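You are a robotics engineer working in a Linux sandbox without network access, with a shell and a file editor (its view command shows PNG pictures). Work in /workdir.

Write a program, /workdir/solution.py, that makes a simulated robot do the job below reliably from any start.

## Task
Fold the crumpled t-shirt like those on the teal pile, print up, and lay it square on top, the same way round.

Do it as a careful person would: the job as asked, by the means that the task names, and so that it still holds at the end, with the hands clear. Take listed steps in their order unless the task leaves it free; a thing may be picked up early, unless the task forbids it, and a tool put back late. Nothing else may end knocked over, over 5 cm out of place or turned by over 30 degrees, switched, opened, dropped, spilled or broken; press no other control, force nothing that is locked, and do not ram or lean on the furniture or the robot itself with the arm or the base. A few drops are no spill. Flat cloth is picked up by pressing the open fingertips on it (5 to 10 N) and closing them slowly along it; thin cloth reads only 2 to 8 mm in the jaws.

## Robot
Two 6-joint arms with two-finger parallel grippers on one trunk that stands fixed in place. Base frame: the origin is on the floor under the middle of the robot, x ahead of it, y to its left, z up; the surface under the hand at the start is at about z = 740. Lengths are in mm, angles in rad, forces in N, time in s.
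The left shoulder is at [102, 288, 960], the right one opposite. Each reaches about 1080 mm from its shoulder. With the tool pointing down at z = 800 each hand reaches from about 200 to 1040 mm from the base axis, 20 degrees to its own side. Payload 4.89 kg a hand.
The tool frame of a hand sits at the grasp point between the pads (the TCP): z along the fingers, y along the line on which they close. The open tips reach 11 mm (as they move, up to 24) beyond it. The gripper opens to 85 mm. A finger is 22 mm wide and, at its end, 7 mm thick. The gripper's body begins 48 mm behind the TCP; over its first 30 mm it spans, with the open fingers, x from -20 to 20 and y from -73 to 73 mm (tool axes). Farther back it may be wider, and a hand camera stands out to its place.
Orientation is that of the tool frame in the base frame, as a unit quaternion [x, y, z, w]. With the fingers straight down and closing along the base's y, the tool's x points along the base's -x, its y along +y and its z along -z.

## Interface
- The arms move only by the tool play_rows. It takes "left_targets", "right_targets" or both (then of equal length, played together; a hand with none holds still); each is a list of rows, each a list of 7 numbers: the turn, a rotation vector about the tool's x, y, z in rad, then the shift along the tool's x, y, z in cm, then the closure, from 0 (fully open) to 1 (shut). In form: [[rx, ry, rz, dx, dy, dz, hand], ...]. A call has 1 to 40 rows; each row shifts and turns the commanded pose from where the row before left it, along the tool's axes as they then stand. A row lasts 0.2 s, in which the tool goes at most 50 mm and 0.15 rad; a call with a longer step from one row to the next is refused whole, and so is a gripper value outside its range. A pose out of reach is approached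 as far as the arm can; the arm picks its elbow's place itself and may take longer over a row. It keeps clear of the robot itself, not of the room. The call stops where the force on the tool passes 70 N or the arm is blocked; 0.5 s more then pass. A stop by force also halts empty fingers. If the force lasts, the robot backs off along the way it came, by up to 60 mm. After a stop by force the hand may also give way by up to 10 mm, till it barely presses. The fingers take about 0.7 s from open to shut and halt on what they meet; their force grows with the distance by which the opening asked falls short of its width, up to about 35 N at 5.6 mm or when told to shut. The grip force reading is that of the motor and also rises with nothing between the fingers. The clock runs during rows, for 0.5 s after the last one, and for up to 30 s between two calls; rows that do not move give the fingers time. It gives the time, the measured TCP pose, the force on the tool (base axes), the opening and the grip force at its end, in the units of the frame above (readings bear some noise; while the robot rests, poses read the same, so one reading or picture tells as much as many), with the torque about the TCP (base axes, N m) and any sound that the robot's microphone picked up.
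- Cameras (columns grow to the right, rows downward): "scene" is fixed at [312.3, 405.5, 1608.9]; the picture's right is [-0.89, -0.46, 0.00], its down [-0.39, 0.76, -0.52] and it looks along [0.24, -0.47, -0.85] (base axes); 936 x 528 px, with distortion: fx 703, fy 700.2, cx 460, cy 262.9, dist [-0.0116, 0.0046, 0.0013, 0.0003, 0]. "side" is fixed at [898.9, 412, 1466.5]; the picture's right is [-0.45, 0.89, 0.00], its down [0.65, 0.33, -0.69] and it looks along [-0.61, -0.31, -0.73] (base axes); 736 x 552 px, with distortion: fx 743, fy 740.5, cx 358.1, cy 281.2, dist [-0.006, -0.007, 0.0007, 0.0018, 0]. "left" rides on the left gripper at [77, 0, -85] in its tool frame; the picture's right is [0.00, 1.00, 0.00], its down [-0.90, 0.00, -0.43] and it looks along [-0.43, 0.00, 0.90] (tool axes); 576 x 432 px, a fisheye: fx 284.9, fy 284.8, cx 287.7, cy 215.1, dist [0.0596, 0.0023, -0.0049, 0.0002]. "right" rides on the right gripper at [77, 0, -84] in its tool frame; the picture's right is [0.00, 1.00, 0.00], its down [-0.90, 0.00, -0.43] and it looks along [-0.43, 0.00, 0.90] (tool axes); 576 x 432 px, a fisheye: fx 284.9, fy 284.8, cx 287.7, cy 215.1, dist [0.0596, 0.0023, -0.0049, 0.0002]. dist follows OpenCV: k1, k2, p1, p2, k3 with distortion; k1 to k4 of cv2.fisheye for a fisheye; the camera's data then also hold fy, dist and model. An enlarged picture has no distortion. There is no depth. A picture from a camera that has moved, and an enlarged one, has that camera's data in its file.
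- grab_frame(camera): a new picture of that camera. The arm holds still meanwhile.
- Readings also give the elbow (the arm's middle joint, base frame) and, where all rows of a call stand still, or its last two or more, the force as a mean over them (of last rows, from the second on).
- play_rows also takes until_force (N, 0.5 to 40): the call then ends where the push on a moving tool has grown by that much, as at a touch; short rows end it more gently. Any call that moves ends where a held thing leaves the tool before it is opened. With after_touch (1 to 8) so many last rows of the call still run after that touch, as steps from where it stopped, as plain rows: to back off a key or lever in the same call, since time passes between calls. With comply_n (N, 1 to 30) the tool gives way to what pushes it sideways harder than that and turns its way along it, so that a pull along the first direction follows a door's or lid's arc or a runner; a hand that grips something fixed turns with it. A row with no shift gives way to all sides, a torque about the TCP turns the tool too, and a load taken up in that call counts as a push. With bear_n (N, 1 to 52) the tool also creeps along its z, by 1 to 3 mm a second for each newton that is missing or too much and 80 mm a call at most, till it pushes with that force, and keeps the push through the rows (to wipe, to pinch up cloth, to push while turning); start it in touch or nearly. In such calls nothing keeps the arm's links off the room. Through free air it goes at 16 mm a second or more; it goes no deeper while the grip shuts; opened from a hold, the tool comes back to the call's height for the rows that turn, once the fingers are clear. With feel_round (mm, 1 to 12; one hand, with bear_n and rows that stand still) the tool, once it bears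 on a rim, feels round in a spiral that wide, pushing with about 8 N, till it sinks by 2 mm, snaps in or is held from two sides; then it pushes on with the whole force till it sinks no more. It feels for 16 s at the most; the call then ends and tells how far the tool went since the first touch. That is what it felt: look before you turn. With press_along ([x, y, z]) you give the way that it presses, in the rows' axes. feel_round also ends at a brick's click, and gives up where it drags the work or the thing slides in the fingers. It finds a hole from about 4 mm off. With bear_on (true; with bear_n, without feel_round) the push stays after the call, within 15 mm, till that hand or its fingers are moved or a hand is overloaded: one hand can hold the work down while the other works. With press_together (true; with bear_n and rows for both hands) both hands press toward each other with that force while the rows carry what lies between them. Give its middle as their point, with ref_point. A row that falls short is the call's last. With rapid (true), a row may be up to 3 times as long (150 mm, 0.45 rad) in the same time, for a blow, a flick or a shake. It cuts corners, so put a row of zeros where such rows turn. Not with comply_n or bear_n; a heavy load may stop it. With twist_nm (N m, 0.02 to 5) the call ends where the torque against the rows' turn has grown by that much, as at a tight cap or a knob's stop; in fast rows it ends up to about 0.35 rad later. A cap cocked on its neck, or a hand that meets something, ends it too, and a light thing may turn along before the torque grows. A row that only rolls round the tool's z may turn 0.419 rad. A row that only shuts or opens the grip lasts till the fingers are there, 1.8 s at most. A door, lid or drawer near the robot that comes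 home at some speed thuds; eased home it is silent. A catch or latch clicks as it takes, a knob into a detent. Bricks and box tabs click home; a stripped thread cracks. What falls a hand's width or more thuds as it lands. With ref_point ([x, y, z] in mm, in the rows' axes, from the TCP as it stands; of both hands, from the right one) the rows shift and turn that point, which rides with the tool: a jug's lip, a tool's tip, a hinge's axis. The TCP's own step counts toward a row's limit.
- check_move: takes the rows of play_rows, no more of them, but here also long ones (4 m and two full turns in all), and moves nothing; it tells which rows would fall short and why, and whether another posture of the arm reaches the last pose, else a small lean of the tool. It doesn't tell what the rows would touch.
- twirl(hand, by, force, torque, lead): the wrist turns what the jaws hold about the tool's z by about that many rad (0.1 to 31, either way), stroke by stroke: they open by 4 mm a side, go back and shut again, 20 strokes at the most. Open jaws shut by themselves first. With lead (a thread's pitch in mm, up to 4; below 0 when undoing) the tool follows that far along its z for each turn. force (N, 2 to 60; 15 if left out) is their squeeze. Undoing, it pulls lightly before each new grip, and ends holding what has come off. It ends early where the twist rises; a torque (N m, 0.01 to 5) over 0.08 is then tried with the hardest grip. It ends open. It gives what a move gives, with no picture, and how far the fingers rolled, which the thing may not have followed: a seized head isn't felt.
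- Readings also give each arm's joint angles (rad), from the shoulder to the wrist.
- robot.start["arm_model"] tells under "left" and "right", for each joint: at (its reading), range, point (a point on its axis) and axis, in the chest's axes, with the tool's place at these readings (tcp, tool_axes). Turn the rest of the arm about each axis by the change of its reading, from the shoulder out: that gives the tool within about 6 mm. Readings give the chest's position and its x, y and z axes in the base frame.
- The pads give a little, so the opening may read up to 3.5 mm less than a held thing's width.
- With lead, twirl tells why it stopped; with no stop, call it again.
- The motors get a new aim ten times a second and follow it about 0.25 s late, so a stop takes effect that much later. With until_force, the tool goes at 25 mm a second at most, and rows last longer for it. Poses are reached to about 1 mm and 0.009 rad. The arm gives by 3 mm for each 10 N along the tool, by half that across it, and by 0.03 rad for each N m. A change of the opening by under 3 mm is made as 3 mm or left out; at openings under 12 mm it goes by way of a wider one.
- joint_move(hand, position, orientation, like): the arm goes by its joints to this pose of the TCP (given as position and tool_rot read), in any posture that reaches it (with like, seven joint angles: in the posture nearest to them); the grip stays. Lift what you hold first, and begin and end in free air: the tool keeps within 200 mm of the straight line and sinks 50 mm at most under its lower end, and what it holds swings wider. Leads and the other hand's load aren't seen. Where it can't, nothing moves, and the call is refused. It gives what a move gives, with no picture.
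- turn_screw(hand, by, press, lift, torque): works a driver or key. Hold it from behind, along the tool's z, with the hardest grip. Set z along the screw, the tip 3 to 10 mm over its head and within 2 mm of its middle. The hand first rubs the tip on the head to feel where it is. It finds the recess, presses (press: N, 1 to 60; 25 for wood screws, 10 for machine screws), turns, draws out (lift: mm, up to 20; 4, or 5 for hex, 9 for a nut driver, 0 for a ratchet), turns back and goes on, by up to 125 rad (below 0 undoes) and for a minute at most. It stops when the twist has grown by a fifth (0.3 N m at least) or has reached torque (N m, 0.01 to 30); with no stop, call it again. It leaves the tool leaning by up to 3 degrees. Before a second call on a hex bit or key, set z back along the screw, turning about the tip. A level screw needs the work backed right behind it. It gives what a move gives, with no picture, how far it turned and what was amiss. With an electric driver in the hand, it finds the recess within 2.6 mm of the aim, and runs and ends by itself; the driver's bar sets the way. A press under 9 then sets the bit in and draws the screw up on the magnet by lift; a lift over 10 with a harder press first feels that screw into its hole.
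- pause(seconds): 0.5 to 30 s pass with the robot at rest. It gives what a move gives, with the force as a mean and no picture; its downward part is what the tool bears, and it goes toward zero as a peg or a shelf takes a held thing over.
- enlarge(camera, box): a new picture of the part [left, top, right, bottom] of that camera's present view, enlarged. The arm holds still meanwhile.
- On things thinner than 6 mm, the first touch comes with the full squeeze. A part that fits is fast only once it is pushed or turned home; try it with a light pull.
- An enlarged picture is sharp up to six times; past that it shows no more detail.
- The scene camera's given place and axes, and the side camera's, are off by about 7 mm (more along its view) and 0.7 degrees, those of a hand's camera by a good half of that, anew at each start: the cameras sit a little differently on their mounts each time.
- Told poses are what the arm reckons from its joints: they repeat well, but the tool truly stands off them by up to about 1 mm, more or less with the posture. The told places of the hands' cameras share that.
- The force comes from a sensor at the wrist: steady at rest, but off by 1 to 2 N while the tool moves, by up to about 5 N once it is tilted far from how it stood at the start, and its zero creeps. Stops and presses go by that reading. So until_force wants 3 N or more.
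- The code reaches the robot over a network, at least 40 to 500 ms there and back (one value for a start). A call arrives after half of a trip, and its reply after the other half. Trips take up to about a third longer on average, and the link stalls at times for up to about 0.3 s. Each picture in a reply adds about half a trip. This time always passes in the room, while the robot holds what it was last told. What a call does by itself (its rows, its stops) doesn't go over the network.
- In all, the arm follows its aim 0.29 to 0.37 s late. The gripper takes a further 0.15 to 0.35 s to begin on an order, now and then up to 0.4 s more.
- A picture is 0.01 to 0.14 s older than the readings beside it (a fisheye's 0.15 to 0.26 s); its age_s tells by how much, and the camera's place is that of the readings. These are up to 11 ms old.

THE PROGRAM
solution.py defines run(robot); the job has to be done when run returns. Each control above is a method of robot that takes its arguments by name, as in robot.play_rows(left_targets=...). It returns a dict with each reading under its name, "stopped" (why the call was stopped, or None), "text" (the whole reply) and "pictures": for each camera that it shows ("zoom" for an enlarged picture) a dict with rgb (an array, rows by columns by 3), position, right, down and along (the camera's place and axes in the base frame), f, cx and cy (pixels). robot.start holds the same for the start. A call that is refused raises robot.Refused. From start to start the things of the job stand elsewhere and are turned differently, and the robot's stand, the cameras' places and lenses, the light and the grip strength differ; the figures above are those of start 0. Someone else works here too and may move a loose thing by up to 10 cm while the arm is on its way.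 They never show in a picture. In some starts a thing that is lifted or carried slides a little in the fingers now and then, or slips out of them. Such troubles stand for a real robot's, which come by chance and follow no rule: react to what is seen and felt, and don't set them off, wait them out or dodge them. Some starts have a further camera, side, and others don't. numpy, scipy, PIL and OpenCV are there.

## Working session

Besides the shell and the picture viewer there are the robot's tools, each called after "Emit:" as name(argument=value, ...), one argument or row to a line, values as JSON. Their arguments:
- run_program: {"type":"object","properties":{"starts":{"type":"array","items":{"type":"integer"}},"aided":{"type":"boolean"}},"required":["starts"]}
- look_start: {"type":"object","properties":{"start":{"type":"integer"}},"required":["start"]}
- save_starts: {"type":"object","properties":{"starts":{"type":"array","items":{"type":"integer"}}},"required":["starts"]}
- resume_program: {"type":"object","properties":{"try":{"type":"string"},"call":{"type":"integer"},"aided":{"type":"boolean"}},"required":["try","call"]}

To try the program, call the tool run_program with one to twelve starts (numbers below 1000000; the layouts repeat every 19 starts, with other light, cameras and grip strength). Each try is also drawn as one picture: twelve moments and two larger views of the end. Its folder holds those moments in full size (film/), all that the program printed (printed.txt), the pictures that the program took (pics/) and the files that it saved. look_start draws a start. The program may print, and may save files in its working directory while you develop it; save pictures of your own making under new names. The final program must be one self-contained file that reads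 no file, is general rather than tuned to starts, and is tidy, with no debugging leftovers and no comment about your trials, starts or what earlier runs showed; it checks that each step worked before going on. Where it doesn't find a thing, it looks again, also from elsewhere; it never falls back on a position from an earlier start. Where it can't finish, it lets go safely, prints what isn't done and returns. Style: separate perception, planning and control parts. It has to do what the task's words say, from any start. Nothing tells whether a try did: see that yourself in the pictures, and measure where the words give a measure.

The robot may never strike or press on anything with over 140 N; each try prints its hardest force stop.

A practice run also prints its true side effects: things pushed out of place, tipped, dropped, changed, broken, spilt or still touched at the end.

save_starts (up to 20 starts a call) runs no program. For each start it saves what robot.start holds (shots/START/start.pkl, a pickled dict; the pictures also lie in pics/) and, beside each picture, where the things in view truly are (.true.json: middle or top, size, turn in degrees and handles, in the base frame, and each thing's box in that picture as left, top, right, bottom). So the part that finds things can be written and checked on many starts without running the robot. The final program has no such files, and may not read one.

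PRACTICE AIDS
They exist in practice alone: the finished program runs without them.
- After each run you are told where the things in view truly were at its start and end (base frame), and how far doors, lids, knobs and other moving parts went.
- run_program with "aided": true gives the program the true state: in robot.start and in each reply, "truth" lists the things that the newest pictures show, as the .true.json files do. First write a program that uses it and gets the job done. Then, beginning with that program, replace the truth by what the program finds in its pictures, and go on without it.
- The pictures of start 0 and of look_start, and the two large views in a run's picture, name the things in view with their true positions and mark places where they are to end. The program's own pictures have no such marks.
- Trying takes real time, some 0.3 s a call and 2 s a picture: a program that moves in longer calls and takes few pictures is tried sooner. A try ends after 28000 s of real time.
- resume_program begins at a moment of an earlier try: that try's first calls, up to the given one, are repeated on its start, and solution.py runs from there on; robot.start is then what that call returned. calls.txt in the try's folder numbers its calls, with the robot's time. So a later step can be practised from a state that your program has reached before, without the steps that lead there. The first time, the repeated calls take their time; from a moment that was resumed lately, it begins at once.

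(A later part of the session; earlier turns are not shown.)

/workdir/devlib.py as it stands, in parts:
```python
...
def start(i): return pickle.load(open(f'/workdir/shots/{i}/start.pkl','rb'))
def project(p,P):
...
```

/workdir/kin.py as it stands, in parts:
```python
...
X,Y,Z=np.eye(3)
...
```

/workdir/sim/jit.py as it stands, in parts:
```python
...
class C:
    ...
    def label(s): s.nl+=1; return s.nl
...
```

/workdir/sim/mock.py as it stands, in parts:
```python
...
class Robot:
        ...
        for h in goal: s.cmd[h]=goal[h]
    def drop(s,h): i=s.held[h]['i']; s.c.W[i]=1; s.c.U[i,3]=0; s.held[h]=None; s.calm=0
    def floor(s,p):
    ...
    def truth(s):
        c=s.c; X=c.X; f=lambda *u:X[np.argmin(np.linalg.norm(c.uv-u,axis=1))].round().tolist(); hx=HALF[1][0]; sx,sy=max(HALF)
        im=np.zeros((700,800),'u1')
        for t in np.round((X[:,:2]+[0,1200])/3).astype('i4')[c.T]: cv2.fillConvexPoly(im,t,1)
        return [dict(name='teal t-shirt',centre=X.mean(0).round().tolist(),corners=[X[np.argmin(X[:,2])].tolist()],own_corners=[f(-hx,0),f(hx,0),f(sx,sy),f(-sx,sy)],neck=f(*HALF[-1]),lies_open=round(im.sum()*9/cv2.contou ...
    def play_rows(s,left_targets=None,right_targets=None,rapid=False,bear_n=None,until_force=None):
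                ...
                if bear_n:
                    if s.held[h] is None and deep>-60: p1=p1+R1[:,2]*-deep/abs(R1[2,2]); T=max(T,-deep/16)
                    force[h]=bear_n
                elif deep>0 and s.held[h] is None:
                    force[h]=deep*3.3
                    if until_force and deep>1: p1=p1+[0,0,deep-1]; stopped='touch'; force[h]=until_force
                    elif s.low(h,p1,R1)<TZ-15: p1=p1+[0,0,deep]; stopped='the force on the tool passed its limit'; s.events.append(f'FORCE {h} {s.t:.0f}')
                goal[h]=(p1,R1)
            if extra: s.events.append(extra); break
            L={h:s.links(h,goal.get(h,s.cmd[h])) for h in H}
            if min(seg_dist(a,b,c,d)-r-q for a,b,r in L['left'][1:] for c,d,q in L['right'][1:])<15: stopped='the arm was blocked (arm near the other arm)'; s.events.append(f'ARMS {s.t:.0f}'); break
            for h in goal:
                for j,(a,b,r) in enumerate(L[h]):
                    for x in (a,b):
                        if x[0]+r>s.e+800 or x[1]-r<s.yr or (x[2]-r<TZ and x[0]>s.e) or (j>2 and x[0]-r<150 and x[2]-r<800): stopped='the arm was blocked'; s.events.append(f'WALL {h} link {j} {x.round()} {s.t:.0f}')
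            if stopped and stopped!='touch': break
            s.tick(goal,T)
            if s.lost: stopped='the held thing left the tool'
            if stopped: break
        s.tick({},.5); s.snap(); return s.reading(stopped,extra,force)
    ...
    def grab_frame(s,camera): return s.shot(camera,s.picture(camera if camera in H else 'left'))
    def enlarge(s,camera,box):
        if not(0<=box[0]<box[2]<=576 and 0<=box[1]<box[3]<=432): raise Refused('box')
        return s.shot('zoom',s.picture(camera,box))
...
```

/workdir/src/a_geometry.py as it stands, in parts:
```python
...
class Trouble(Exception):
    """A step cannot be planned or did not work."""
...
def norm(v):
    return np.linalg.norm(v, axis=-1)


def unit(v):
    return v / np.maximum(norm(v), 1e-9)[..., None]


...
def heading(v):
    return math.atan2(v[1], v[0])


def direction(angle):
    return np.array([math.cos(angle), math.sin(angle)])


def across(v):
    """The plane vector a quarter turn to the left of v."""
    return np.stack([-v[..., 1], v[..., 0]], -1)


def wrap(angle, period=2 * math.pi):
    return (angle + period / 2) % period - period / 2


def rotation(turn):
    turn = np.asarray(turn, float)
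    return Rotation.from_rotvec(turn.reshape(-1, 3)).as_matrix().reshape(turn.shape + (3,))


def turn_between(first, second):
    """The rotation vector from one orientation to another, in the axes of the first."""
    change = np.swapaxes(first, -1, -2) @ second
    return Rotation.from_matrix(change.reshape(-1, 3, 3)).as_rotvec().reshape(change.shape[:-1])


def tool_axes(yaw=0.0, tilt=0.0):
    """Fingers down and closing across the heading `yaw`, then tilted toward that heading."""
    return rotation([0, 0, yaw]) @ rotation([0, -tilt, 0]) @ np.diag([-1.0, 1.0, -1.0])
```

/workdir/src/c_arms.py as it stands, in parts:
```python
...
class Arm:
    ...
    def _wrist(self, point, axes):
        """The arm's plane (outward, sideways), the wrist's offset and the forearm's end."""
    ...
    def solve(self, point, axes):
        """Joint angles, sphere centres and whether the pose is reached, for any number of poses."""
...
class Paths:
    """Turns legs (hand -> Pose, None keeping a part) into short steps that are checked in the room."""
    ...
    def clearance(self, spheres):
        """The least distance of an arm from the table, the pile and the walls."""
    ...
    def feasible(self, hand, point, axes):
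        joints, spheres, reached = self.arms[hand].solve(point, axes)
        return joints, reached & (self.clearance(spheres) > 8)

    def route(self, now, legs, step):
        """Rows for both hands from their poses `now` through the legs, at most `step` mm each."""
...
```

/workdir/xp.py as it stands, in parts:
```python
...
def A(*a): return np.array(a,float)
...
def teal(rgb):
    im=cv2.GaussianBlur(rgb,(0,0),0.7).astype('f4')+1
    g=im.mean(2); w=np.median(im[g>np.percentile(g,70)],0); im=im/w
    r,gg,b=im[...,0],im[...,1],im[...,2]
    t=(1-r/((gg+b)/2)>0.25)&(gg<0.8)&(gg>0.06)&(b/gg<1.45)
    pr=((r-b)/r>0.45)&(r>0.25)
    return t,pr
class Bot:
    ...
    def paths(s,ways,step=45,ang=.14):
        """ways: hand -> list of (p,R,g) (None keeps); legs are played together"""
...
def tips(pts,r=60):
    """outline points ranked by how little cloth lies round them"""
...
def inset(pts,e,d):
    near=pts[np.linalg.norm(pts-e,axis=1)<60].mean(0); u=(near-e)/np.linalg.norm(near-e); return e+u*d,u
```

```bash
cd /workdir; cat > src/e_control.py <<'EOF'

# --------------------------------------------------------------------------
# Control
# --------------------------------------------------------------------------

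def fingertip(gap):
    """How far the fingertips stand beyond the TCP at this opening."""
    return 11 + 13 * (1 - (gap / FULL_GAP) ** 2.4)


class Hands:
    """Plays checked paths on the robot and makes sure that they were followed."""

    def __init__(self, robot, paths):
        self.robot, self.paths, self.state = robot, paths, robot.start
        self.gaps = {hand: FULL_GAP for hand in HANDS}

    def poses(self):
        return {hand: Pose(vec(self.state[hand + "_position"]),
                           Rotation.from_quat(self.state[hand + "_tool_rot"]).as_matrix(), self.gaps[hand])
                for hand in HANDS}

    def call(self, rows, **options):
        try:
            self.state = self.robot.play_rows(**{hand + "_targets": r for hand, r in rows.items()}, **options)
        except self.robot.Refused as refusal:
            raise Trouble(f"a move was refused: {refusal}")
        for hand, r in rows.items():
            self.gaps[hand] = FULL_GAP * (1 - r[-1][6])

    def move(self, legs, step=46):
        tracks = self.paths.route(self.poses(), legs, step)
        rows = {}
        for hand in {hand for leg in legs for hand in leg}:
            points, axes, gaps = tracks[hand]
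            shifts = (np.diff(points, axis=0)[:, None] @ axes[:-1])[:, 0] / 10
            rows[hand] = np.c_[turn_between(axes[:-1], axes[1:]), shifts, 1 - gaps[1:] / FULL_GAP].tolist()
        for first in range(0, len(tracks["left"].point) - 1, 40):
            self.call({hand: r[first:first + 40] for hand, r in rows.items()},
                      **({"rapid": True} if step > 48 else {}))
            if self.state["stopped"]:
                raise Trouble(f"a move was stopped: {self.state['stopped']}")
        for hand, pose in self.poses().items():
            if norm(pose.point - tracks[hand].point[-1]) > 20:
                raise Trouble(f"the {hand} hand fell short")

    def set_gaps(self, hands, gaps, **options):
        self.call({hand: [[0.0] * 6 + [1 - gap / FULL_GAP] for gap in gaps] for hand in hands}, **options)

EOF
cat > ex.py <<'EOF'
# experiment helpers on top of the program's parts
import time, os, re, sys, itertools, pickle
for f in ('a_geometry','c_arms','e_control'): exec(compile(open(f'/workdir/src/{f}.py').read(),f,'exec'))
from devlib import project, start as dev_start
from xp import teal, tips, inset, PILES as _P
PILES=dict(_P); PILES.update({3:(452,-324),4:(652,-524),15:(452,-574)})
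TZ=740.
class Box:
    def __init__(s,c): s.c=vec(c)
    def distance(s,p): return (abs(p-s.c)-[195,150]).max(-1)
class Room:
    def __init__(s,p):
        s.pile=Box(p); s.pile_top=779; s.height=TZ; s.front=p[0]-255; s.back=s.front+800; s.right=p[1]-268; s.left=s.right+1456
class Ex(Hands):
    def __init__(s,robot):
        s.no=int(re.search(r'start(\d+)',os.getcwd()).group(1)); st=robot.start
        super().__init__(robot,Paths(st if 'arm_model' in st else dev_start(0))); s.room=s.paths.room=Room(PILES[s.no%19])
        s.f=open('log.txt','a',buffering=1); s.t0=time.time(); s.n=0; s.tag=''; s.truth=None; s.note(st)
        for h in HANDS: s.gaps[h]=85. if st[h+'_finger_gap']>80 else 0. if st[h+'_finger_gap']<16 else st[h+'_finger_gap']
    def say(s,*a): print(*a,file=s.f)
    def note(s,st):
        for t in st.get('truth') or []:
            if t['name']=='teal t-shirt': s.truth=t; return True
    def call(s,rows,**o):
        super().call(rows,**o); s.n+=1; st=s.state
        s.say(f"#{s.n} {s.tag} n{len(next(iter(rows.values())))} real {time.time()-s.t0:.0f} clk {st['clock']} {st['stopped'] or ''}",*[f"{h[0]}{np.round(st[h+'_position']).astype(int).tolist()} F{st[h+'_contact_force']} gap {st[h+'_finger_gap']} gf {st[h+'_grip_force']}" for h in rows])
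        extra=[l for l in st['text'].split('\n') if l and not re.match(r'(clock|left_|right_|chest|left joints|right joints)',l)]
        if extra: s.say('    ',extra)
    def pic(s,cam,box=None,name=None):
        r=s.robot.grab_frame(camera=cam) if box is None else s.robot.enlarge(camera=cam,box=[int(b) for b in box]); s.n+=1
        p=r['pictures'][cam if box is None else 'zoom']; seen=s.note(r); t=s.truth
        s.say(f'#{s.n} pic',cam,box or '',*(('open',t['lies_open'],'own',np.round(t['own_corners']).astype(int).tolist(),'neck',t['neck'],'top',t.get('top_z')) if seen else ()))
        pickle.dump((p,t if seen else None),open(f'p{s.n:03d}_{name or s.tag}.pkl','wb')); return p
    def own(s): return np.array(s.truth['own_corners'],float)
    def zoom(s,cam,p,pts,m=15):
        u,v=project(p,np.c_[pts[:,:2],np.full(len(pts),TZ)]); b=[max(u.min()-m,0),max(v.min()-m,0),min(u.max()+m,575),min(v.max()+m,431)]
        return s.pic(cam,[int(x) for x in b])
    def first(s,options,step):
        err=None
        for legs in options:
            try: s.paths.route(s.poses(),legs,step)
            except Trouble as e: err=err or e; continue
            s.move(legs,step); return legs
        raise err
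    def look_pose(s,cam,tilt=.2,gap=85.):
        R=tool_axes(0,tilt); return Pose(vec(cam)-R@[77,0,-85],R,gap)
    def look(s,yc,x=None):
        s.tag='look'; x=x or max(s.room.front+130,380); yc=np.clip(yc,-250,300)
        s.first([[{h:s.look_pose((x,yc+SIDE[h]*d,1450)) for h in HANDS}] for d in (230,300)],140)
        pics={h:s.pic(h) for h in HANDS}; return pics,s.points(pics.values())
    def points(s,pics,z=TZ+4):
        r=s.room; X,Y=np.meshgrid(np.arange(r.front-30,r.back,3.),np.arange(r.right,r.left,3.),indexing='ij'); m=r.pile.distance(np.stack([X,Y],-1))>40; any_=m&False
        for p in pics:
            u,v=project(p,np.stack([X,Y,X*0+z],-1)); t,pr=teal(p['rgb']); t=ndi.binary_fill_holes(t|pr); g=p['rgb'].mean(2); table=(g>.6*np.percentile(g,90))&~t
            f=lambda a:cv2.remap(a.astype('u1'),u.astype('f4'),v.astype('f4'),cv2.INTER_NEAREST)>0
            any_|=f(t); m&=~f(table)
        m=ndi.binary_opening(ndi.binary_fill_holes(ndi.binary_closing(m&any_,iterations=2)),iterations=2); lab,n=ndi.label(m); m=lab==1+np.argmax(ndi.sum(m,lab,range(1,n+1)))
        return np.c_[X[m],Y[m]]
    def grasps(s,h,xy,u,z=TZ):
        out=[]
        for dev in (0,.3,-.3,.6,-.6,.9,-.9,1.2,-1.2,1.57):
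            for flip in (1,-1):
                yaw=wrap(heading(u)+flip*math.pi/2+dev); T=np.array([0,.15,-.15,.3,-.3,.45,-.45,.6,-.6,.75,-.75]); R=np.array([tool_axes(yaw,t) for t in T]); p=np.tile(vec(xy,z+20),(len(T),1))
                q,ok=s.paths.feasible(h,p,R); ok&=s.paths.feasible(h,p+80*UP,R)[1]&(norm(s.paths.arms[h]._wrist(p,R)[-1])<795)
                if ok.any(): i=ok.argmax(); out.append((abs(dev)+1.5*abs(T[i])+.2*abs(q[i,5]),yaw,T[i]))
        return sorted(out)
    def pinch(s,spots,gap=40,force=7,z=TZ,gaps=None,under=3):
        """spots: hand -> (xy, closing direction)"""
        s.tag='over'; hs=list(spots); now=s.poses(); G=[s.grasps(h,*spots[h],z)[:8] for h in hs]
        if not all(G): raise Trouble('no grasp')
        def legs(c):
            R={h:tool_axes(*g[1:]) for h,g in zip(hs,c)}; zz={h:z+fingertip(gap)*abs(R[h][2,2])+11*abs(R[h][2,0]) for h in hs}
            return [{h:Pose(vec(spots[h][0],max(zz[h]+30,min(z+d,now[h].point[2])) if d else zz[h]+30),R[h],gap) for h in hs} for d in (200,0)]
        L=s.first([legs(c) for c in sorted(itertools.product(*G),key=lambda c:sum(g[0] for g in c))],140)
        s.tag='down'; s.move([{h:Pose(L[-1][h].point-(30-under)*UP) for h in hs}],20)
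        s.tag='pinch'; s.set_gaps(hs,gaps or (gap,gap/2,0),**({'bear_n':force} if force else {}))
        return [s.state[h+'_finger_gap'] for h in hs]
    def yaw(s,h): return heading(s.poses()[h].axes[:,1])-math.pi/2
    def release(s,hs,gap=45,**o):
        s.tag='open'; s.set_gaps(hs,(gap,),**o); now=s.poses(); s.tag='off'; s.move([{h:Pose(now[h].point+90*UP) for h in hs}],46)
    def pair(s,c,w,z,yaws,ang=math.pi/2):
        return {h:Pose(vec(vec(c)+SIDE[h]*w/2*direction(ang),z),tool_axes(yaws[h])) for h in HANDS}
EOF
cat > e1.py <<'EOF'
import sys; sys.path.insert(0,'/workdir')
from ex import *
def corner(b,pts,k,d=18):
    o=b.own()[k][:2]; near=pts[norm(pts-o)<60]; u=unit(near.mean(0)-o); return o+u*d,u
def lift_lay(b,depth,away,slack=0):
    r=b.room; now=b.poses(); d=now['left'].point-now['right'].point; w=norm(d[:2])-slack; turn=wrap(math.pi/2-heading(d))
    yaws={h:np.clip(wrap(b.yaw(h)+turn),-2.2,2.2) for h in HANDS}; yc=max(r.pile.c[1]+190+w/2,-100); yc=max(yc,r.pile.c[1]+600)
    x0,x1=(r.front+90,r.front+depth+20) if away else (r.front+depth+20,r.front+90); x0=min(x0,780); x0=max(x0,380); x1=max(min(x1,930),330)
    b.tag='lift'; top=TZ+depth+70
    b.first([[{h:Pose(now[h].point+80*UP) for h in HANDS},b.pair((x,yc+dy),w,top,{h:y*f for h,y in yaws.items()})] for x in (x0,x0-80,x0-160) for dy in (0,-60) for f in (1,.5,0)],120)
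    now=b.poses(); yaws={h:wrap(b.yaw(h)) for h in HANDS}; c=(now['left'].point+now['right'].point)[:2]/2
    return c,w,top,x1
def lay(b,c,w,top,x1,step=70):
    b.tag='lay'; now=b.poses(); Y={h:heading(now[h].axes[:,1])-math.pi/2 for h in HANDS}
    b.first([[b.pair(c,w,top-70,{h:y*f for h,y in Y.items()}),b.pair((x,c[1]),w,TZ+75,{h:y*f for h,y in Y.items()}),b.pair((x+np.sign(x-c[0])*30,c[1]),w,TZ+35,{h:y*f for h,y in Y.items()})] for x in (x1,(x1*5+c[0])/6,(x1*3+c[0])/4) for f in (1,0)],step)
    b.release(HANDS); pics,pts=b.look(c[1]); b.zoom('left',pics['left'],pts); b.zoom('right',pics['right'],pts); return pts
def both(b,A,B,**k):
    if A[0][1]<B[0][1]: A,B=B,A
    try: return b.pinch({'left':A,'right':B},**k)
    except Trouble as e: b.say('swap',e); return b.pinch({'left':B,'right':A},**k)
def run(robot):
    b=Ex(robot); r=b.room; py=r.pile.c[1]; V={0:'diag',9:'hem',11:'sleeves'}.get(b.no%19,'diag')
    pics,pts=b.look(py+500)
    o=b.own()[0][:2]; t=min((t for t,_ in tips(pts)),key=lambda t:norm(t-o)); xy,u=inset(pts,t,18); b.say('tip',t,o)
    if b.pinch({'left':(xy,u)},45,under=8)[0]<1: return
    x=max(r.front+300,520); y0=py+290; b.tag='lift'; now=b.poses()
    b.first([[{'left':Pose(now['left'].point+100*UP),'right':Pose(vec(400,min(py-50,-500),1300))},{'left':Pose(vec(x,y0+dy,1600),tool_axes(-.3))}] for dy in (0,80,160,240)],130)
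    b.tag='lay'; y0=b.poses()['left'].point[1]
    b.move([{'left':Pose(vec(x,y0-30,1540))},{'left':Pose(vec(x,y0+720,TZ+80),tool_axes(0)),'right':Pose(vec(400,py+100,1300))},{'left':Pose(vec(x,y0+770,TZ+35))}],90)
    b.release(['left']); pics,pts=b.look(py+650); b.zoom('left',pics['left'],pts); b.zoom('right',pics['right'],pts)
    head=inset(pts,pts[pts[:,1].argmax()],22); tail=inset(pts,pts[pts[:,1].argmin()],22)
    if V=='hem':
        both(b,head,corner(b,pts,1)); now=b.poses(); c,w,top,x1=lift_lay(b,720,True)
        b.tag='stretch'
        for k in range(5): b.move([{h:Pose(b.poses()[h].point+[0,SIDE[h]*(10 if k else max(0,(430-w)/2)),0]) for h in HANDS}]); b.set_gaps(HANDS,(0,0))  if k==4 else 0
        now=b.poses(); b.pic('scene'); pts=lay(b,c,norm(now['left'].point-now['right'].point)-30,top,x1); return
    both(b,head,tail,gaps=(40,0)); c,w,top,x1=lift_lay(b,560,V=='diag'); b.pic('scene'); pts=lay(b,c,w,top,x1)
    o=b.own(); far=2 if norm(o[2]-o[0])>norm(o[3]-o[0]) else 3
    both(b,corner(b,pts,5-far),corner(b,pts,0 if V=='diag' else far),force=0,under=-1.5,gaps=(20,0))
    c,w,top,x1=lift_lay(b,720,True); b.pic('scene'); lay(b,c,w,top,x1)
EOF
export OMP_NUM_THREADS=1; PICS=1 python3 loc.py e1.py e1 0:1 9:2 11:3 0:4; cat loc/e1_start0_1/log.txt | cut -c1-200
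```

```text
9:2 real 6 sim 23 active 13 open 0.19  [] CRASH          ~~~~~~~~~~~~~^^^^^^^^^^^^^^^^^^^^^ |   File "c_arms", line 116, in route |   File "c_arms", line 131, in check | ex.Trouble: the arms would meet
0:1 real 8 sim 31 active 17 open 0.32  [] CRASH   File "/workdir/ex.py", line 70, in pinch |     if not all(G): raise Trouble('no grasp') |                    ^^^^^^^^^^^^^^^^^^^^^^^^^ | ex.Trouble: no grasp
0:4 real 7 sim 31 active 16 open 0.51  [] CRASH   File "/workdir/ex.py", line 70, in pinch |     if not all(G): raise Trouble('no grasp') |                    ^^^^^^^^^^^^^^^^^^^^^^^^^ | ex.Trouble: no grasp
11:3 real 13 sim 48 active 31 open 0.31  [] 
#1 look n3 real 0 clk 1.2  l[472, 356, 1382] F[-0.7, 0.3, -0.2] gap 85.0 gf 0.0 r[472, -104, 1382] F[0.4, 0.1, 0.1] gap 85.0 gf 0.0
#2 pic left  open 0.15 own [[617, 389, 742], [773, 239, 742], [674, 230, 742], [632, 178, 746]] neck [589.0, 249.0, 742.0] top None
#3 pic right  open 0.15 own [[617, 389, 742], [773, 239, 742], [674, 230, 742], [632, 178, 746]] neck [589.0, 249.0, 742.0] top None
tip [615. 377.] [617. 389.]
#4 over n5 real 0 clk 3.1  l[613, 359, 792] F[-0.5, -0.1, -0.0] gap 45.0 gf 0.0
#5 down n2 real 0 clk 4.1  l[613, 359, 769] F[0.2, 0.8, 0.4] gap 45.0 gf 0.0
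#6 pinch n3 real 1 clk 5.8  l[613, 359, 764] F[0.1, -0.0, 7.4] gap 6.6 gf 30.0
#7 lift n11 real 2 clk 9.3  l[547, -84, 1600] F[-0.9, -0.8, -0.2] gap 6.6 gf 30.0 r[400, -500, 1300] F[-0.3, 0.3, -0.0] gap 85.0 gf 0.0
#8 lay n14 real 3 clk 12.8  l[548, 684, 774] F[-0.3, -0.5, -0.2] gap 6.6 gf 30.0 r[400, -274, 1300] F[-0.1, -0.1, -0.1] gap 85.0 gf 0.0
#9 open n1 real 4 clk 14.0  l[548, 685, 774] F[-0.5, 0.4, 0.0] gap 45.0 gf 0.0
#10 off n2 real 4 clk 15.0  l[548, 685, 864] F[-0.2, 0.3, 0.0] gap 45.0 gf 0.0
#11 look n4 real 4 clk 16.5  l[473, 506, 1382] F[-0.3, -0.3, 0.6] gap 85.0 gf 0.0 r[472, 46, 1382] F[-0.1, 0.1, -0.6] gap 85.0 gf 0.0
#12 pic left  open 0.23 own [[547, 689, 742], [601, 334, 752], [634, 581, 742], [473, 84, 742]] neck [474.0, 340.0, 749.0] top None
#13 pic right  open 0.23 own [[547, 689, 742], [601, 334, 752], [634, 581, 742], [473, 84, 742]] neck [474.0, 340.0, 749.0] top None
#14 pic left [108, 43, 372, 160] open 0.23 own [[547, 689, 742], [601, 334, 752], [634, 581, 742], [473, 84, 742]] neck [474.0, 340.0, 749.0] top None
#15 pic right [281, 37, 517, 159] open 0.23 own [[547, 689, 742], [601, 334, 752], [634, 581, 742], [473, 84, 742]] neck [474.0, 340.0, 749.0] top None
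#16 over n5 real 4 clk 18.8  l[551, 660, 793] F[-0.0, 0.3, 0.1] gap 40.0 gf 0.0 r[508, 96, 792] F[-0.2, -0.1, 0.0] gap 40.0 gf 0.0
#17 down n2 real 4 clk 19.8  l[550, 660, 765] F[-0.1, 0.4, 21.7] gap 40.0 gf 0.0 r[508, 96, 764] F[-0.1, -0.3, 4.3] gap 40.0 gf 0.0
#18 pinch n2 real 5 clk 21.1  l[550, 660, 771] F[-0.3, -0.4, 6.5] gap 10.2 gf 30.0 r[508, 96, 766] F[-0.1, 0.2, 6.9] gap 6.6 gf 30.0
#19 lift n6 real 5 clk 23.0  l[380, 509, 1370] F[0.3, -0.0, 0.4] gap 10.2 gf 30.0 r[380, -56, 1370] F[-0.6, -0.5, -0.3] gap 6.6 gf 30.0
#20 pic scene  open 0.11 own [[387, 518, 1342], [370, 282, 1062], [388, 517, 1229], [364, -37, 1356]] neck [366.0, 210.0, 1153.0] top None
#21 lay n12 real 6 clk 26.1  l[857, 509, 776] F[0.2, -0.0, -0.1] gap 10.2 gf 30.0 r[857, -56, 776] F[0.3, -0.2, -0.0] gap 6.6 gf 30.0
#22 open n1 real 7 clk 27.3  l[857, 509, 776] F[-0.1, 0.0, 0.5] gap 45.0 gf 0.0 r[857, -56, 776] F[-0.1, -0.2, -0.0] gap 45.0 gf 0.0
#23 off n2 real 7 clk 28.3  l[857, 509, 866] F[-0.6, -0.3, 0.1] gap 45.0 gf 0.0 r[857, -56, 866] F[-0.4, -0.1, 0.1] gap 45.0 gf 0.0
#24 look n5 real 7 clk 29.9  l[472, 456, 1382] F[-0.2, -0.0, -0.1] gap 85.0 gf 0.0 r[472, -4, 1382] F[0.0, 0.2, -0.4] gap 85.0 gf 0.0
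#25 pic left  open 0.32 own [[846, 518, 759], [622, 270, 742], [782, 536, 742], [831, -39, 753]] neck [670.0, 202.0, 753.0] top None
#26 pic right  open 0.32 own [[846, 518, 759], [622, 270, 742], [782, 536, 742], [831, -39, 753]] neck [670.0, 202.0, 753.0] top None
#27 pic left [109, 90, 335, 229] open 0.32 own [[846, 518, 759], [622, 270, 742], [782, 536, 742], [831, -39, 753]] neck [670.0, 202.0, 753.0] top None
#28 pic right [249, 99, 482, 229] open 0.32 own [[846, 518, 759], [622, 270, 742], [782, 536, 742], [831, -39, 753]] neck [670.0, 202.0, 753.0] top None
swap no grasp
```

View /workdir/loc/e1_start0_4/film.png

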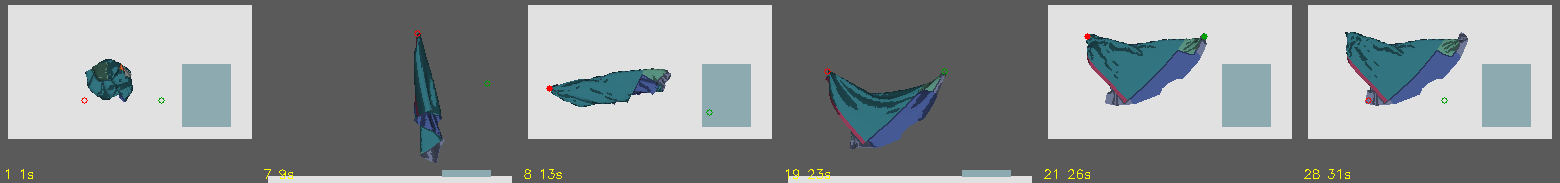

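View /workdir/v/e1.png

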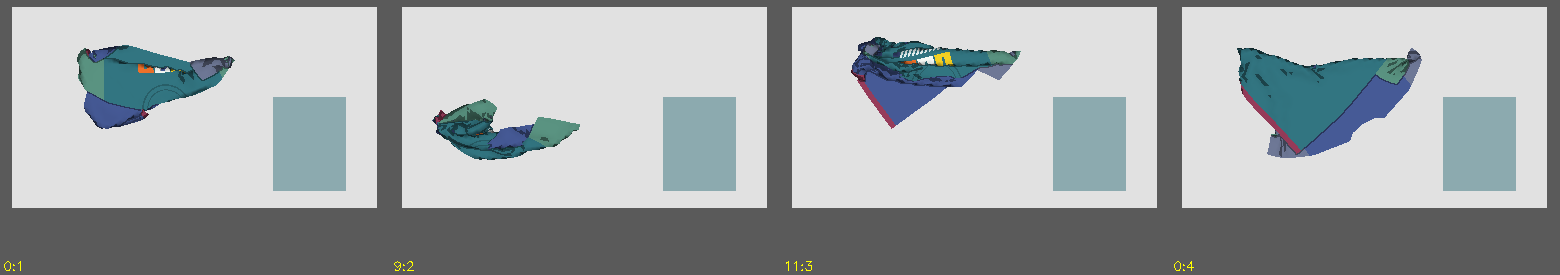

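```bash
cd /workdir; cat > e1.py <<'EOF'
import sys; sys.path.insert(0,'/workdir')
from ex import *
def corner(b,pts,k,d=18):
    o=b.own()[k][:2]; near=pts[norm(pts-o)<60]; u=unit(near.mean(0)-o); return o+u*d,u
def lift(b,depth,away,w=None):
    r=b.room; now=b.poses(); d=now['left'].point-now['right'].point; w=w or norm(d[:2]); turn=wrap(math.pi/2-heading(d))
    yaws={h:np.clip(wrap(b.yaw(h)+turn),-2.2,2.2) for h in HANDS}; yc=max(r.pile.c[1]+610,-100)
    x0=np.clip(r.front+(90 if away else depth),400,780); b.tag='lift'; top=TZ+depth+70
    b.first([[{h:Pose(now[h].point+80*UP) for h in HANDS},b.pair((x,yc+dy),w,top,{h:y*f for h,y in yaws.items()})] for x in (x0,x0-80,x0-160,x0+60) for dy in (0,-60) for f in (1,.5,0)],120)
def stretch(b,most=260,force=3,back=0):
    b.tag='stretch'; now=b.poses(); n=int(most/2/20)
    b.call({h:[[0.,0,0,*(now[h].axes.T@[0,SIDE[h]*2.,0]).tolist(),1]]*n for h in HANDS},until_force=force)
    b.set_gaps(HANDS,(0,0)); now=b.poses(); b.say('span',norm(now['left'].point-now['right'].point),[b.state.get(h+'_mean force') for h in HANDS])
    return norm(now['left'].point-now['right'].point)-back
def lay(b,w,x1,step=70):
    b.tag='lay'; now=b.poses(); Y={h:wrap(b.yaw(h)) for h in HANDS}; c=(now['left'].point+now['right'].point)/2; top=c[2]; c=c[:2]
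    b.first([[b.pair(c,w,top-90,{h:y*f for h,y in Y.items()}),b.pair((x,c[1]),w,TZ+75,{h:y*f for h,y in Y.items()}),b.pair((x+np.sign(x-c[0])*30,c[1]),w,TZ+38,{h:y*f for h,y in Y.items()})] for x in (x1,(x1*7+c[0])/8,(x1*3+c[0])/4) for f in (1,0)],step)
    ends={h:p.point for h,p in b.poses().items()}
    b.release(HANDS); pics,pts=b.look(c[1]); b.zoom('left',pics['left'],pts); return pts,ends
def both(b,A,B,**k):
    if A[0][1]<B[0][1]: A,B=B,A
    try: return b.pinch({'left':A,'right':B},**k)
    except Trouble as e: b.say('swap',e); return b.pinch({'left':B,'right':A},**k)
def side(s): return s[0],across(s[1])
def run(robot):
    b=Ex(robot); r=b.room; py=r.pile.c[1]; V={0:'side',9:'side',12:'sleeves'}.get(b.no%19,'side')
    pics,pts=b.look(py+500)
    o=b.own()[0][:2]; t=min((t for t,_ in tips(pts)),key=lambda t:norm(t-o)); xy,u=inset(pts,t,18); b.say('tip',t,o)
    if b.pinch({'left':(xy,u)},45,under=8)[0]<1: return
    x=max(r.front+300,520); y0=py+270; b.tag='lift'; now=b.poses()
    b.first([[{'left':Pose(now['left'].point+100*UP),'right':Pose(vec(400,min(py-50,-500) if py>-550 else -550,1300))},{'left':Pose(vec(x,max(y0,-200)+dy,1600),tool_axes(-.3))}] for dy in (0,80,160,240)],130)
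    b.tag='lay'; y0=b.poses()['left'].point[1]; y1=min(y0+800,r.left-100)
    b.move([{'left':Pose(vec(x,y0,1450))},{'left':Pose(vec(x,y1-80,TZ+80),tool_axes(0)),'right':Pose(vec(400,max(py+100,-450),1300))},{'left':Pose(vec(x,y1,TZ+38))}],90)
    b.release(['left']); pics,pts=b.look(py+650); b.zoom('left',pics['left'],pts)
    head=inset(pts,pts[pts[:,1].argmax()],22); tail=inset(pts,pts[pts[:,1].argmin()],22)
    both(b,head,tail,gaps=(40,0),under=6); lift(b,540,True); w=stretch(b,back=25); b.pic('scene'); pts,ends=lay(b,w,r.front+560)
    o=b.own(); H=int(norm(o[1]-ends['left'])<norm(o[0]-ends['left'])); S2=2+int(norm(o[3]-ends['right'])<norm(o[2]-ends['right'])); S1=5-S2
    if V=='side':
        f=side if b.no%19==9 else (lambda s:s)
        both(b,f(corner(b,pts,S1)),f(corner(b,pts,H)),force=0,under=-1.,gaps=(20,0))
        lift(b,700,True); w=stretch(b,200,back=60); b.pic('scene'); lay(b,w,r.front+720)
    else:
        both(b,corner(b,pts,S1),corner(b,pts,S2),gaps=(0,),under=4)
        lift(b,650,True); w=stretch(b,260,back=30); b.pic('scene'); pts,_=lay(b,w,r.front+680)
        both(b,side(corner(b,pts,0)),side(corner(b,pts,1)),gaps=(0,),under=4)
        lift(b,720,False); w=stretch(b,160,back=15); b.pic('scene'); pts,_=lay(b,w,max(r.front+70,310))
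EOF
python3 - <<'EOF'
import re
s=open('/workdir/sim/mock.py').read()
s=s.replace("""            if extra: s.events.append(extra); break
""","""            if extra: s.events.append(extra); break
            if until_force and len(goal)==2 and s.held['left'] and s.held['right']:
                span=np.linalg.norm(goal['left'][0]-goal['right'][0]); was=np.linalg.norm(s.cmd['left'][0]-s.cmd['right'][0]); most=s.taut()+until_force/.15
                if span>most:
                    f=np.clip((most-was)/(span-was+1e-6),0,1); goal={h:(s.cmd[h][0]+(g[0]-s.cmd[h][0])*f,g[1]) for h,g in goal.items()}; stopped='touch'; T*=max(f,.1)
""")
s=s.replace("""    def drop(s,h):""","""    def taut(s):
        a,b=(s.c.uv[s.held[h]['i']] for h in H); return np.linalg.norm(a[:,None]-b,axis=2).min()-10
    def drop(s,h):""")
open('/workdir/sim/mock.py','w').write(s)
EOF
export OMP_NUM_THREADS=1; PICS=1 python3 loc.py e1.py e1 0:4 9:4 12:4 0:5 9:6 12:7
```

```text
0:4 real 7 sim 32 active 18 open 0.49  [] CRASH   File "/workdir/ex.py", line 70, in pinch |     if not all(G): raise Trouble('no grasp') |                    ^^^^^^^^^^^^^^^^^^^^^^^^^ | ex.Trouble: no grasp
9:4 real 13 sim 48 active 33 open 0.22  [] 
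12:4 real 12 sim 48 active 30 open 0.39  [] CRASH          ~~~~~~~~~~~~~^^^^^^^^^^^^^^^^^^^^^ |   File "c_arms", line 116, in route |   File "c_arms", line 131, in check | ex.Trouble: the arms would meet
0:5 real 16 sim 56 active 39 open 0.25  [] 
9:6 real 11 sim 33 active 22 open 0.17  [] CRASH          ~~~~~~~~~~~~~^^^^^^^^^^^^^^^^^^^^^ |   File "c_arms", line 116, in route |   File "c_arms", line 131, in check | ex.Trouble: the arms would meet
12:7 real 11 sim 32 active 21 open 0.19  [] CRASH          ~~~~~~~~~~~~~^^^^^^^^^^^^^^^^^^^^^ |   File "c_arms", line 116, in route |   File "c_arms", line 131, in check | ex.Trouble: the arms would meet
```

View /workdir/v/e1.png

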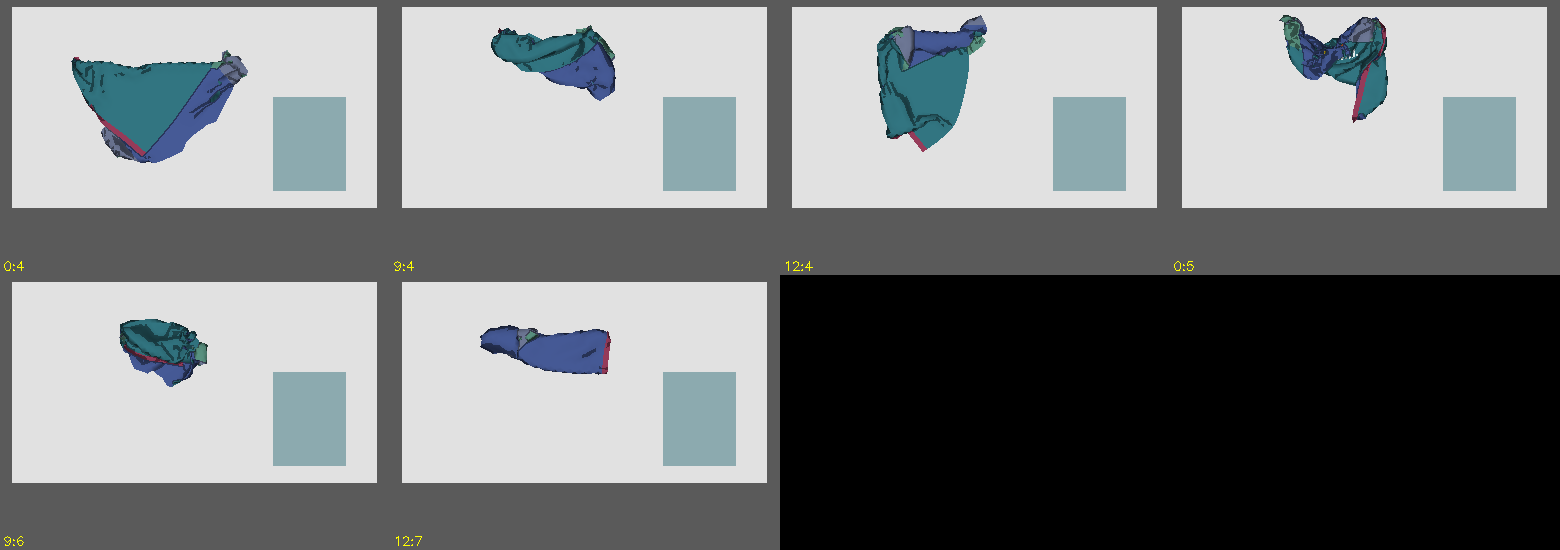

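```bash
cd /workdir; tail -14 loc/e1_start0_4/log.txt | cut -c1-200; cat > t2.py <<'EOF'
from ex import *
P=Paths(dev_start(0)); P.room=Room((502,-374))
for h,xy in (('right',(450,400)),('right',(450,300)),('left',(790,570)),('right',(500,400))):
  for t in (0,.15,.3,.45,.6,.75):
    print(h,xy,t,[ (int(P.feasible(h,vec(xy,760),tool_axes(y,t))[1]), int(norm(P.arms[h]._wrist(vec(xy,760),tool_axes(y,t))[-1])), int(P.clearance(P.arms[h].solve(vec(xy,760),tool_axes(y,t))[1]))) for y in (0,.6,1.2)])
EOF
python3 t2.py
```

```text
#17 pinch n2 real 4 clk 21.0  l[549, 677, 768] F[0.1, -0.3, 7.1] gap 8.4 gf 30.0 r[650, 28, 766] F[0.1, -0.5, 7.1] gap 7.0 gf 30.0
#18 lift n6 real 5 clk 22.8  l[400, 564, 1350] F[0.7, -0.1, -0.2] gap 8.4 gf 30.0 r[400, -93, 1349] F[-0.4, -0.4, -0.0] gap 7.0 gf 30.0
#19 stretch n6 real 5 clk 23.5 touch l[400, 565, 1350] F[0.0, -0.2, 0.3] gap 8.4 gf 30.0 r[400, -94, 1350] F[-0.0, -0.1, -0.2] gap 7.0 gf 30.0
#20 stretch n2 real 5 clk 24.5  l[400, 565, 1350] F[-0.2, -0.2, 0.1] gap 8.4 gf 30.0 r[400, -94, 1350] F[-0.2, -0.1, -0.5] gap 7.0 gf 30.0
span 658.2004026130644 [[-0.22, -0.22, 0.15], [-0.24, -0.06, -0.52]]
#21 pic scene  open 0.1 own [[433, 578, 1305], [373, 323, 941], [411, -115, 1312], [414, 359, 920]] neck [398.0, 80.0, 1040.0] top None
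#22 lay n11 real 6 clk 27.4  l[837, 552, 778] F[-0.0, -0.0, -0.2] gap 8.4 gf 30.0 r[837, -81, 778] F[0.3, 0.9, 0.3] gap 7.0 gf 30.0
#23 open n1 real 6 clk 28.5  l[837, 552, 778] F[0.0, 0.1, 0.1] gap 45.0 gf 0.0 r[837, -81, 778] F[-0.1, -0.2, -0.3] gap 45.0 gf 0.0
#24 off n2 real 6 clk 29.5  l[837, 552, 868] F[-0.2, 0.0, -0.7] gap 45.0 gf 0.0 r[837, -81, 868] F[-0.1, -0.1, -0.0] gap 45.0 gf 0.0
#25 look n5 real 6 clk 31.2  l[473, 465, 1382] F[0.3, -0.2, -0.0] gap 85.0 gf 0.0 r[472, 5, 1382] F[0.1, -0.2, 0.1] gap 85.0 gf 0.0
#26 pic left  open 0.49 own [[852, 550, 742], [453, 298, 752], [843, -102, 742], [460, 360, 748]] neck [547.0, 82.0, 742.0] top None
#27 pic right  open 0.49 own [[852, 550, 742], [453, 298, 752], [843, -102, 742], [460, 360, 748]] neck [547.0, 82.0, 742.0] top None
#28 pic left [90, 34, 342, 219] open 0.49 own [[852, 550, 742], [453, 298, 752], [843, -102, 742], [460, 360, 748]] neck [547.0, 82.0, 742.0] top None
swap the arms would meet
right (450, 400) 0 [(1, 799, 55), (1, 799, 55), (1, 799, 55)]
right (450, 400) 0.15 [(1, 784, 54), (1, 768, 54), (1, 763, 54)]
right (450, 400) 0.3 [(1, 770, 52), (1, 740, 52), (1, 730, 52)]
right (450, 400) 0.45 [(1, 760, 49), (1, 716, 49), (1, 701, 49)]
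right (450, 400) 0.6 [(1, 752, 37), (1, 698, 37), (1, 679, 37)]
right (450, 400) 0.75 [(1, 748, 18), (1, 687, 18), (1, 663, 18)]
right (450, 300) 0 [(1, 709, 55), (1, 709, 55), (1, 709, 55)]
right (450, 300) 0.15 [(1, 692, 54), (1, 676, 54), (1, 673, 54)]
right (450, 300) 0.3 [(1, 677, 52), (1, 648, 52), (1, 640, 52)]
right (450, 300) 0.45 [(1, 665, 49), (1, 623, 49), (1, 611, 49)]
right (450, 300) 0.6 [(1, 657, 37), (1, 605, 37), (1, 588, 37)]
right (450, 300) 0.75 [(1, 653, 18), (1, 593, 18), (1, 573, 18)]
left (790, 570) 0 [(1, 634, 55), (1, 634, 55), (1, 634, 55)]
left (790, 570) 0.15 [(1, 598, 54), (1, 600, 54), (1, 615, 54)]
left (790, 570) 0.3 [(1, 565, 52), (1, 570, 52), (1, 598, 52)]
left (790, 570) 0.45 [(1, 537, 49), (1, 545, 49), (1, 584, 49)]
left (790, 570) 0.6 [(1, 514, 37), (1, 526, 37), (1, 575, 37)]
left (790, 570) 0.75 [(1, 499, 18), (1, 514, 18), (1, 571, 18)]
right (500, 400) 0 [(0, 822, 55), (0, 822, 55), (0, 822, 55)]
right (500, 400) 0.15 [(1, 805, 54), (1, 790, 54), (1, 786, 54)]
right (500, 400) 0.3 [(1, 790, 52), (1, 761, 52), (1, 753, 52)]
right (500, 400) 0.45 [(1, 778, 49), (1, 737, 49), (1, 724, 49)]
right (500, 400) 0.6 [(1, 769, 37), (1, 718, 37), (1, 702, 37)]
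right (500, 400) 0.75 [(1, 765, 18), (1, 706, 18), (1, 686, 18)]
```

```bash
cd /workdir; python3 - <<'EOF'
s=open('ex.py').read()
a=s.index("    def grasps("); e=s.index("    def pinch(")
s=s[:a]+'''    def grasps(s,h,xy,u,z=TZ,w=1.):
        D,F,T=[a.ravel() for a in np.meshgrid([0,.3,-.3,.6,-.6,.9,-.9,1.2,-1.2,1.57],[1,-1],np.arange(-5,6)*.15)]; yaw=wrap(heading(u)+F*math.pi/2+D)
        R=rotation(yaw[:,None]*UP)@rotation(T[:,None]*[0,-1,0])@np.diag([-1.,1,-1]); p=np.tile(vec(xy,z+20),(len(T),1))
        q,ok=s.paths.feasible(h,p,R); ok&=s.paths.feasible(h,p+80*UP,R)[1]&(norm(s.paths.arms[h]._wrist(p,R)[-1])<795)
        cost=w*abs(D)+1.5*abs(T)+.2*abs(q[:,5]); return cost[ok],R[ok],s.paths.arms[h].solve(p,R)[1][ok]
'''+s[e:]
a=s.index("        s.tag='over'"); e=s.index("        s.tag='down'")
s=s[:a]+'''        s.tag='over'; hs=list(spots); now=s.poses(); G=[s.grasps(h,*spots[h],z) for h in hs]
        if not all(len(g[0]) for g in G): raise Trouble('no grasp')
        if len(hs)==2:
            ap=(norm(G[0][2][:,None,4:,None]-G[1][2][None,:,None,4:])-Arm.RADII[4:,None]-Arm.RADII[4:]).min((2,3)); C=G[0][0][:,None]+G[1][0]+np.clip(90-ap,0,None)*.02+100*(ap<35)
            combos=[np.unravel_index(i,C.shape) for i in np.argsort(C,None)[:30] if C.flat[i]<100]
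            if not combos: raise Trouble('the arms would meet at the grasp')
        else: combos=[(i,) for i in np.argsort(G[0][0])[:20]]
        def legs(c):
            R={h:g[1][i] for h,g,i in zip(hs,G,c)}; zz={h:z+fingertip(gap)*abs(R[h][2,2])+11*abs(R[h][2,0]) for h in hs}
            return [{h:Pose(vec(spots[h][0],max(zz[h]+30,min(z+d,now[h].point[2])) if d else zz[h]+30),R[h],gap) for h in hs} for d in (200,0)]
        L=s.first((legs(c) for c in combos),140)
'''+s[e:]
s=s.replace("def pinch(s,spots,gap=40","def pinch(s,spots,gap=40")
open('ex.py','w').write(s)
s=open('e1.py').read()
s=s.replace("def lay(b,w,x1,step=70):","def lay(b,w,x1,step=70,ang=0):")
s=s.replace("""    b.first([[b.pair(c,w,top-90,{h:y*f for h,y in Y.items()}),b.pair((x,c[1]),w,TZ+75,{h:y*f for h,y in Y.items()}),b.pair((x+np.sign(x-c[0])*30,c[1]),w,TZ+38,{h:y*f for h,y in Y.items()})]""","""    b.first([[b.pair(c,w,top-90,{h:y*f for h,y in Y.items()}),b.pair((x,c[1]),w,TZ+75,{h:y*f for h,y in Y.items()}),b.pair((x+np.sign(x-c[0])*30,c[1]),w,TZ+38,{h:y*f for h,y in Y.items()})]""")
s=s.replace("    b.first([[{h:Pose(now[h].point+80*UP) for h in HANDS},b.pair((x,yc+dy),w,top,{h:y*f for h,y in yaws.items()})] for x in (x0,x0-80,x0-160,x0+60) for dy in (0,-60) for f in (1,.5,0)],120)",
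"    mid=(now['left'].point+now['right'].point)[:2]/2; mid=[np.clip(mid[0],450,650),mid[1]]\n    b.first(([{h:Pose(now[h].point+60*UP) for h in HANDS},b.pair(mid,w-40,TZ+300,{h:y*f for h,y in yaws.items()}),b.pair((x,yc+dy),w,top,{h:y*f for h,y in yaws.items()})] for f in (1,.5,0) for x in (x0,x0-80,x0-160,x0+60) for dy in (0,-60)),120)")
s=s.replace("yc=max(r.pile.c[1]+610,-100)","yc=max(r.pile.c[1]+590,-100)").replace("{0:'side',9:'side',12:'sleeves'}","{1:'side',9:'side',12:'sleeves'}")
open('e1.py','w').write(s)
EOF
export OMP_NUM_THREADS=1; PICS=1 python3 loc.py e1.py e1 0:4 9:4 12:4 0:5 9:8 12:9
```

```text
0:4 real 8 sim 33 active 19 open 0.5  [] CRASH   File "/workdir/ex.py", line 67, in pinch |     if not all(len(g[0]) for g in G): raise Trouble('no grasp') |                                       ^^^^^^^^^^^^^^^^^^^^^^^^^ | ex.Trouble: no grasp
9:4 real 14 sim 48 active 34 open 0.46  [] 
12:4 real 15 sim 52 active 35 open 0.3  [] CRASH          ~~~~~~~~~~~~~^^^^^^^^^^^^^^^^^^^^^ |   File "c_arms", line 116, in route |   File "c_arms", line 131, in check | ex.Trouble: the arms would meet
0:5 real 15 sim 55 active 39 open 0.26  [] 
9:8 real 10 sim 37 active 22 open 0.25  [] CRASH          ~~~~~~~~~~~~~^^^^^^^^^^^^^^^^^^^^^ |   File "c_arms", line 116, in route |   File "c_arms", line 125, in check | ex.Trouble: the left hand cannot reach that far
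12:9 real 12 sim 37 active 23 open 0.13  [] CRASH          ~~~~~~~~~~~~~^^^^^^^^^^^^^^^^^^^^^ |   File "c_arms", line 116, in route |   File "c_arms", line 131, in check | ex.Trouble: the arms would meet
```

```bash
cd /workdir; tail -3 loc/e1_start0_4/log.txt | cut -c1-200; tail -4 loc/e1_start12_4/log.txt | cut -c1-200; tail -4 loc/e1_start12_9/log.txt | cut -c1-200;  tail -4 loc/e1_start9_8/log.txt | cut -c1-200; grep -A12 Traceback loc/e1_start12_4/printed.txt | grep e1.py;  grep -A12 Traceback loc/e1_start12_9/printed.txt | grep e1.py; grep -A12 Traceback loc/e1_start9_8/printed.txt | grep e1.py
```

```text
#27 pic right  open 0.5 own [[839, 572, 742], [451, 283, 748], [851, -117, 742], [456, 411, 742]] neck [558.0, 59.0, 742.0] top None
#28 pic left [91, 41, 344, 219] open 0.5 own [[839, 572, 742], [451, 283, 748], [851, -117, 742], [456, 411, 742]] neck [558.0, 59.0, 742.0] top None
swap the arms would meet
#42 pic left [152, 8, 295, 241] open 0.31 own [[410, 141, 742], [430, -50, 742], [890, -152, 762], [910, 79, 747]] neck [880.0, -18.0, 747.0] top None
#43 over n5 real 14 clk 49.3  l[417, 124, 794] F[-0.2, 0.0, -0.3] gap 40.0 gf 0.0 r[440, -35, 792] F[0.4, 0.3, 0.4] gap 40.0 gf 0.0
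#44 down n2 real 14 clk 50.3  l[417, 124, 767] F[0.1, -0.1, 17.7] gap 40.0 gf 0.0 r[440, -35, 766] F[0.0, -0.2, -0.0] gap 40.0 gf 0.0
#45 pinch n1 real 14 clk 51.4  l[417, 125, 772] F[0.3, 0.4, 7.1] gap 11.1 gf 30.0 r[440, -35, 765] F[0.5, -0.0, 7.0] gap 5.7 gf 30.0
#28 pic left [141, 93, 276, 214] open 0.15 own [[794, 102, 752], [587, -96, 742], [728, 34, 770], [678, -93, 749]] neck [737.0, -74.0, 752.0] top None
#29 over n7 real 11 clk 33.6  l[742, 24, 794] F[-0.5, 0.3, 0.2] gap 40.0 gf 0.0 r[666, -106, 793] F[0.8, 0.1, -0.2] gap 40.0 gf 0.0
#30 down n2 real 11 clk 34.6  l[742, 23, 768] F[-0.0, 0.6, 64.7] gap 40.0 gf 0.0 r[665, -106, 766] F[0.1, 0.7, 36.4] gap 40.0 gf 0.0
#31 pinch n1 real 12 clk 35.7  l[746, 28, 787] F[-1.6, -2.0, 6.6] gap 12.0 gf 30.0 r[665, -106, 777] F[1.6, 1.9, 6.9] gap 12.0 gf 30.0
#28 pic left [100, 109, 343, 215] open 0.26 own [[652, 372, 742], [678, 142, 759], [817, -265, 742], [743, 390, 742]] neck [671.0, 57.0, 767.0] top None
#29 over n7 real 9 clk 33.6  l[745, 372, 793] F[0.0, -0.0, 0.2] gap 40.0 gf 0.0 r[669, 364, 794] F[0.4, -0.1, -0.2] gap 40.0 gf 0.0
#30 down n2 real 9 clk 34.6  l[745, 372, 761] F[-0.0, 0.3, 33.7] gap 40.0 gf 0.0 r[668, 364, 762] F[0.2, 0.0, 12.7] gap 40.0 gf 0.0
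#31 pinch n2 real 10 clk 36.0  l[745, 372, 760] F[-3.9, -0.7, 33.3] gap 10.2 gf 30.0 r[668, 364, 762] F[4.6, 0.5, 12.2] gap 5.7 gf 30.0
  File "/workdir/e1.py", line 47, in run
  File "/workdir/e1.py", line 10, in lift
  File "/workdir/e1.py", line 45, in run
  File "/workdir/e1.py", line 10, in lift
  File "/workdir/e1.py", line 42, in run
  File "/workdir/e1.py", line 10, in lift
```

```bash
cd /workdir; python3 - <<'EOF'
s=open('ex.py').read()
s=s.replace("""        L=s.first((legs(c) for c in combos),140)
""","""        def ways(c):
            up,low=legs(c); yield [up,low]
            if len(hs)==2:
                for a in HANDS:
                    o=OTHER[a]; yield [{a:up[a]},{o:Pose(vec(now[o].point[:2],up[o].point[2]),up[o].axes)},{o:up[o]},low]
                    yield [{a:up[a],o:Pose(vec(now[o].point[:2]+[0,SIDE[o]*150],up[o].point[2]),up[o].axes)},{o:up[o]},low]
        L=s.first((w for c in combos for w in ways(c)),140)
""")
open('ex.py','w').write(s)
EOF
export OMP_NUM_THREADS=1; PICS=1 python3 loc.py e1.py e1 0:4 9:4 1:4 12:4; cp e1.py solution.py
```

```text
0:4 real 9 sim 33 active 19 open 0.5  [] CRASH   File "/workdir/ex.py", line 67, in pinch |     if not all(len(g[0]) for g in G): raise Trouble('no grasp') |                                       ^^^^^^^^^^^^^^^^^^^^^^^^^ | ex.Trouble: no grasp
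9:4 real 14 sim 48 active 34 open 0.46  [] 
1:4 real 11 sim 50 active 31 open 0.6  [] 
12:4 real 14 sim 52 active 35 open 0.3  [] CRASH          ~~~~~~~~~~~~~^^^^^^^^^^^^^^^^^^^^^ |   File "c_arms", line 116, in route |   File "c_arms", line 131, in check | ex.Trouble: the arms would meet
```

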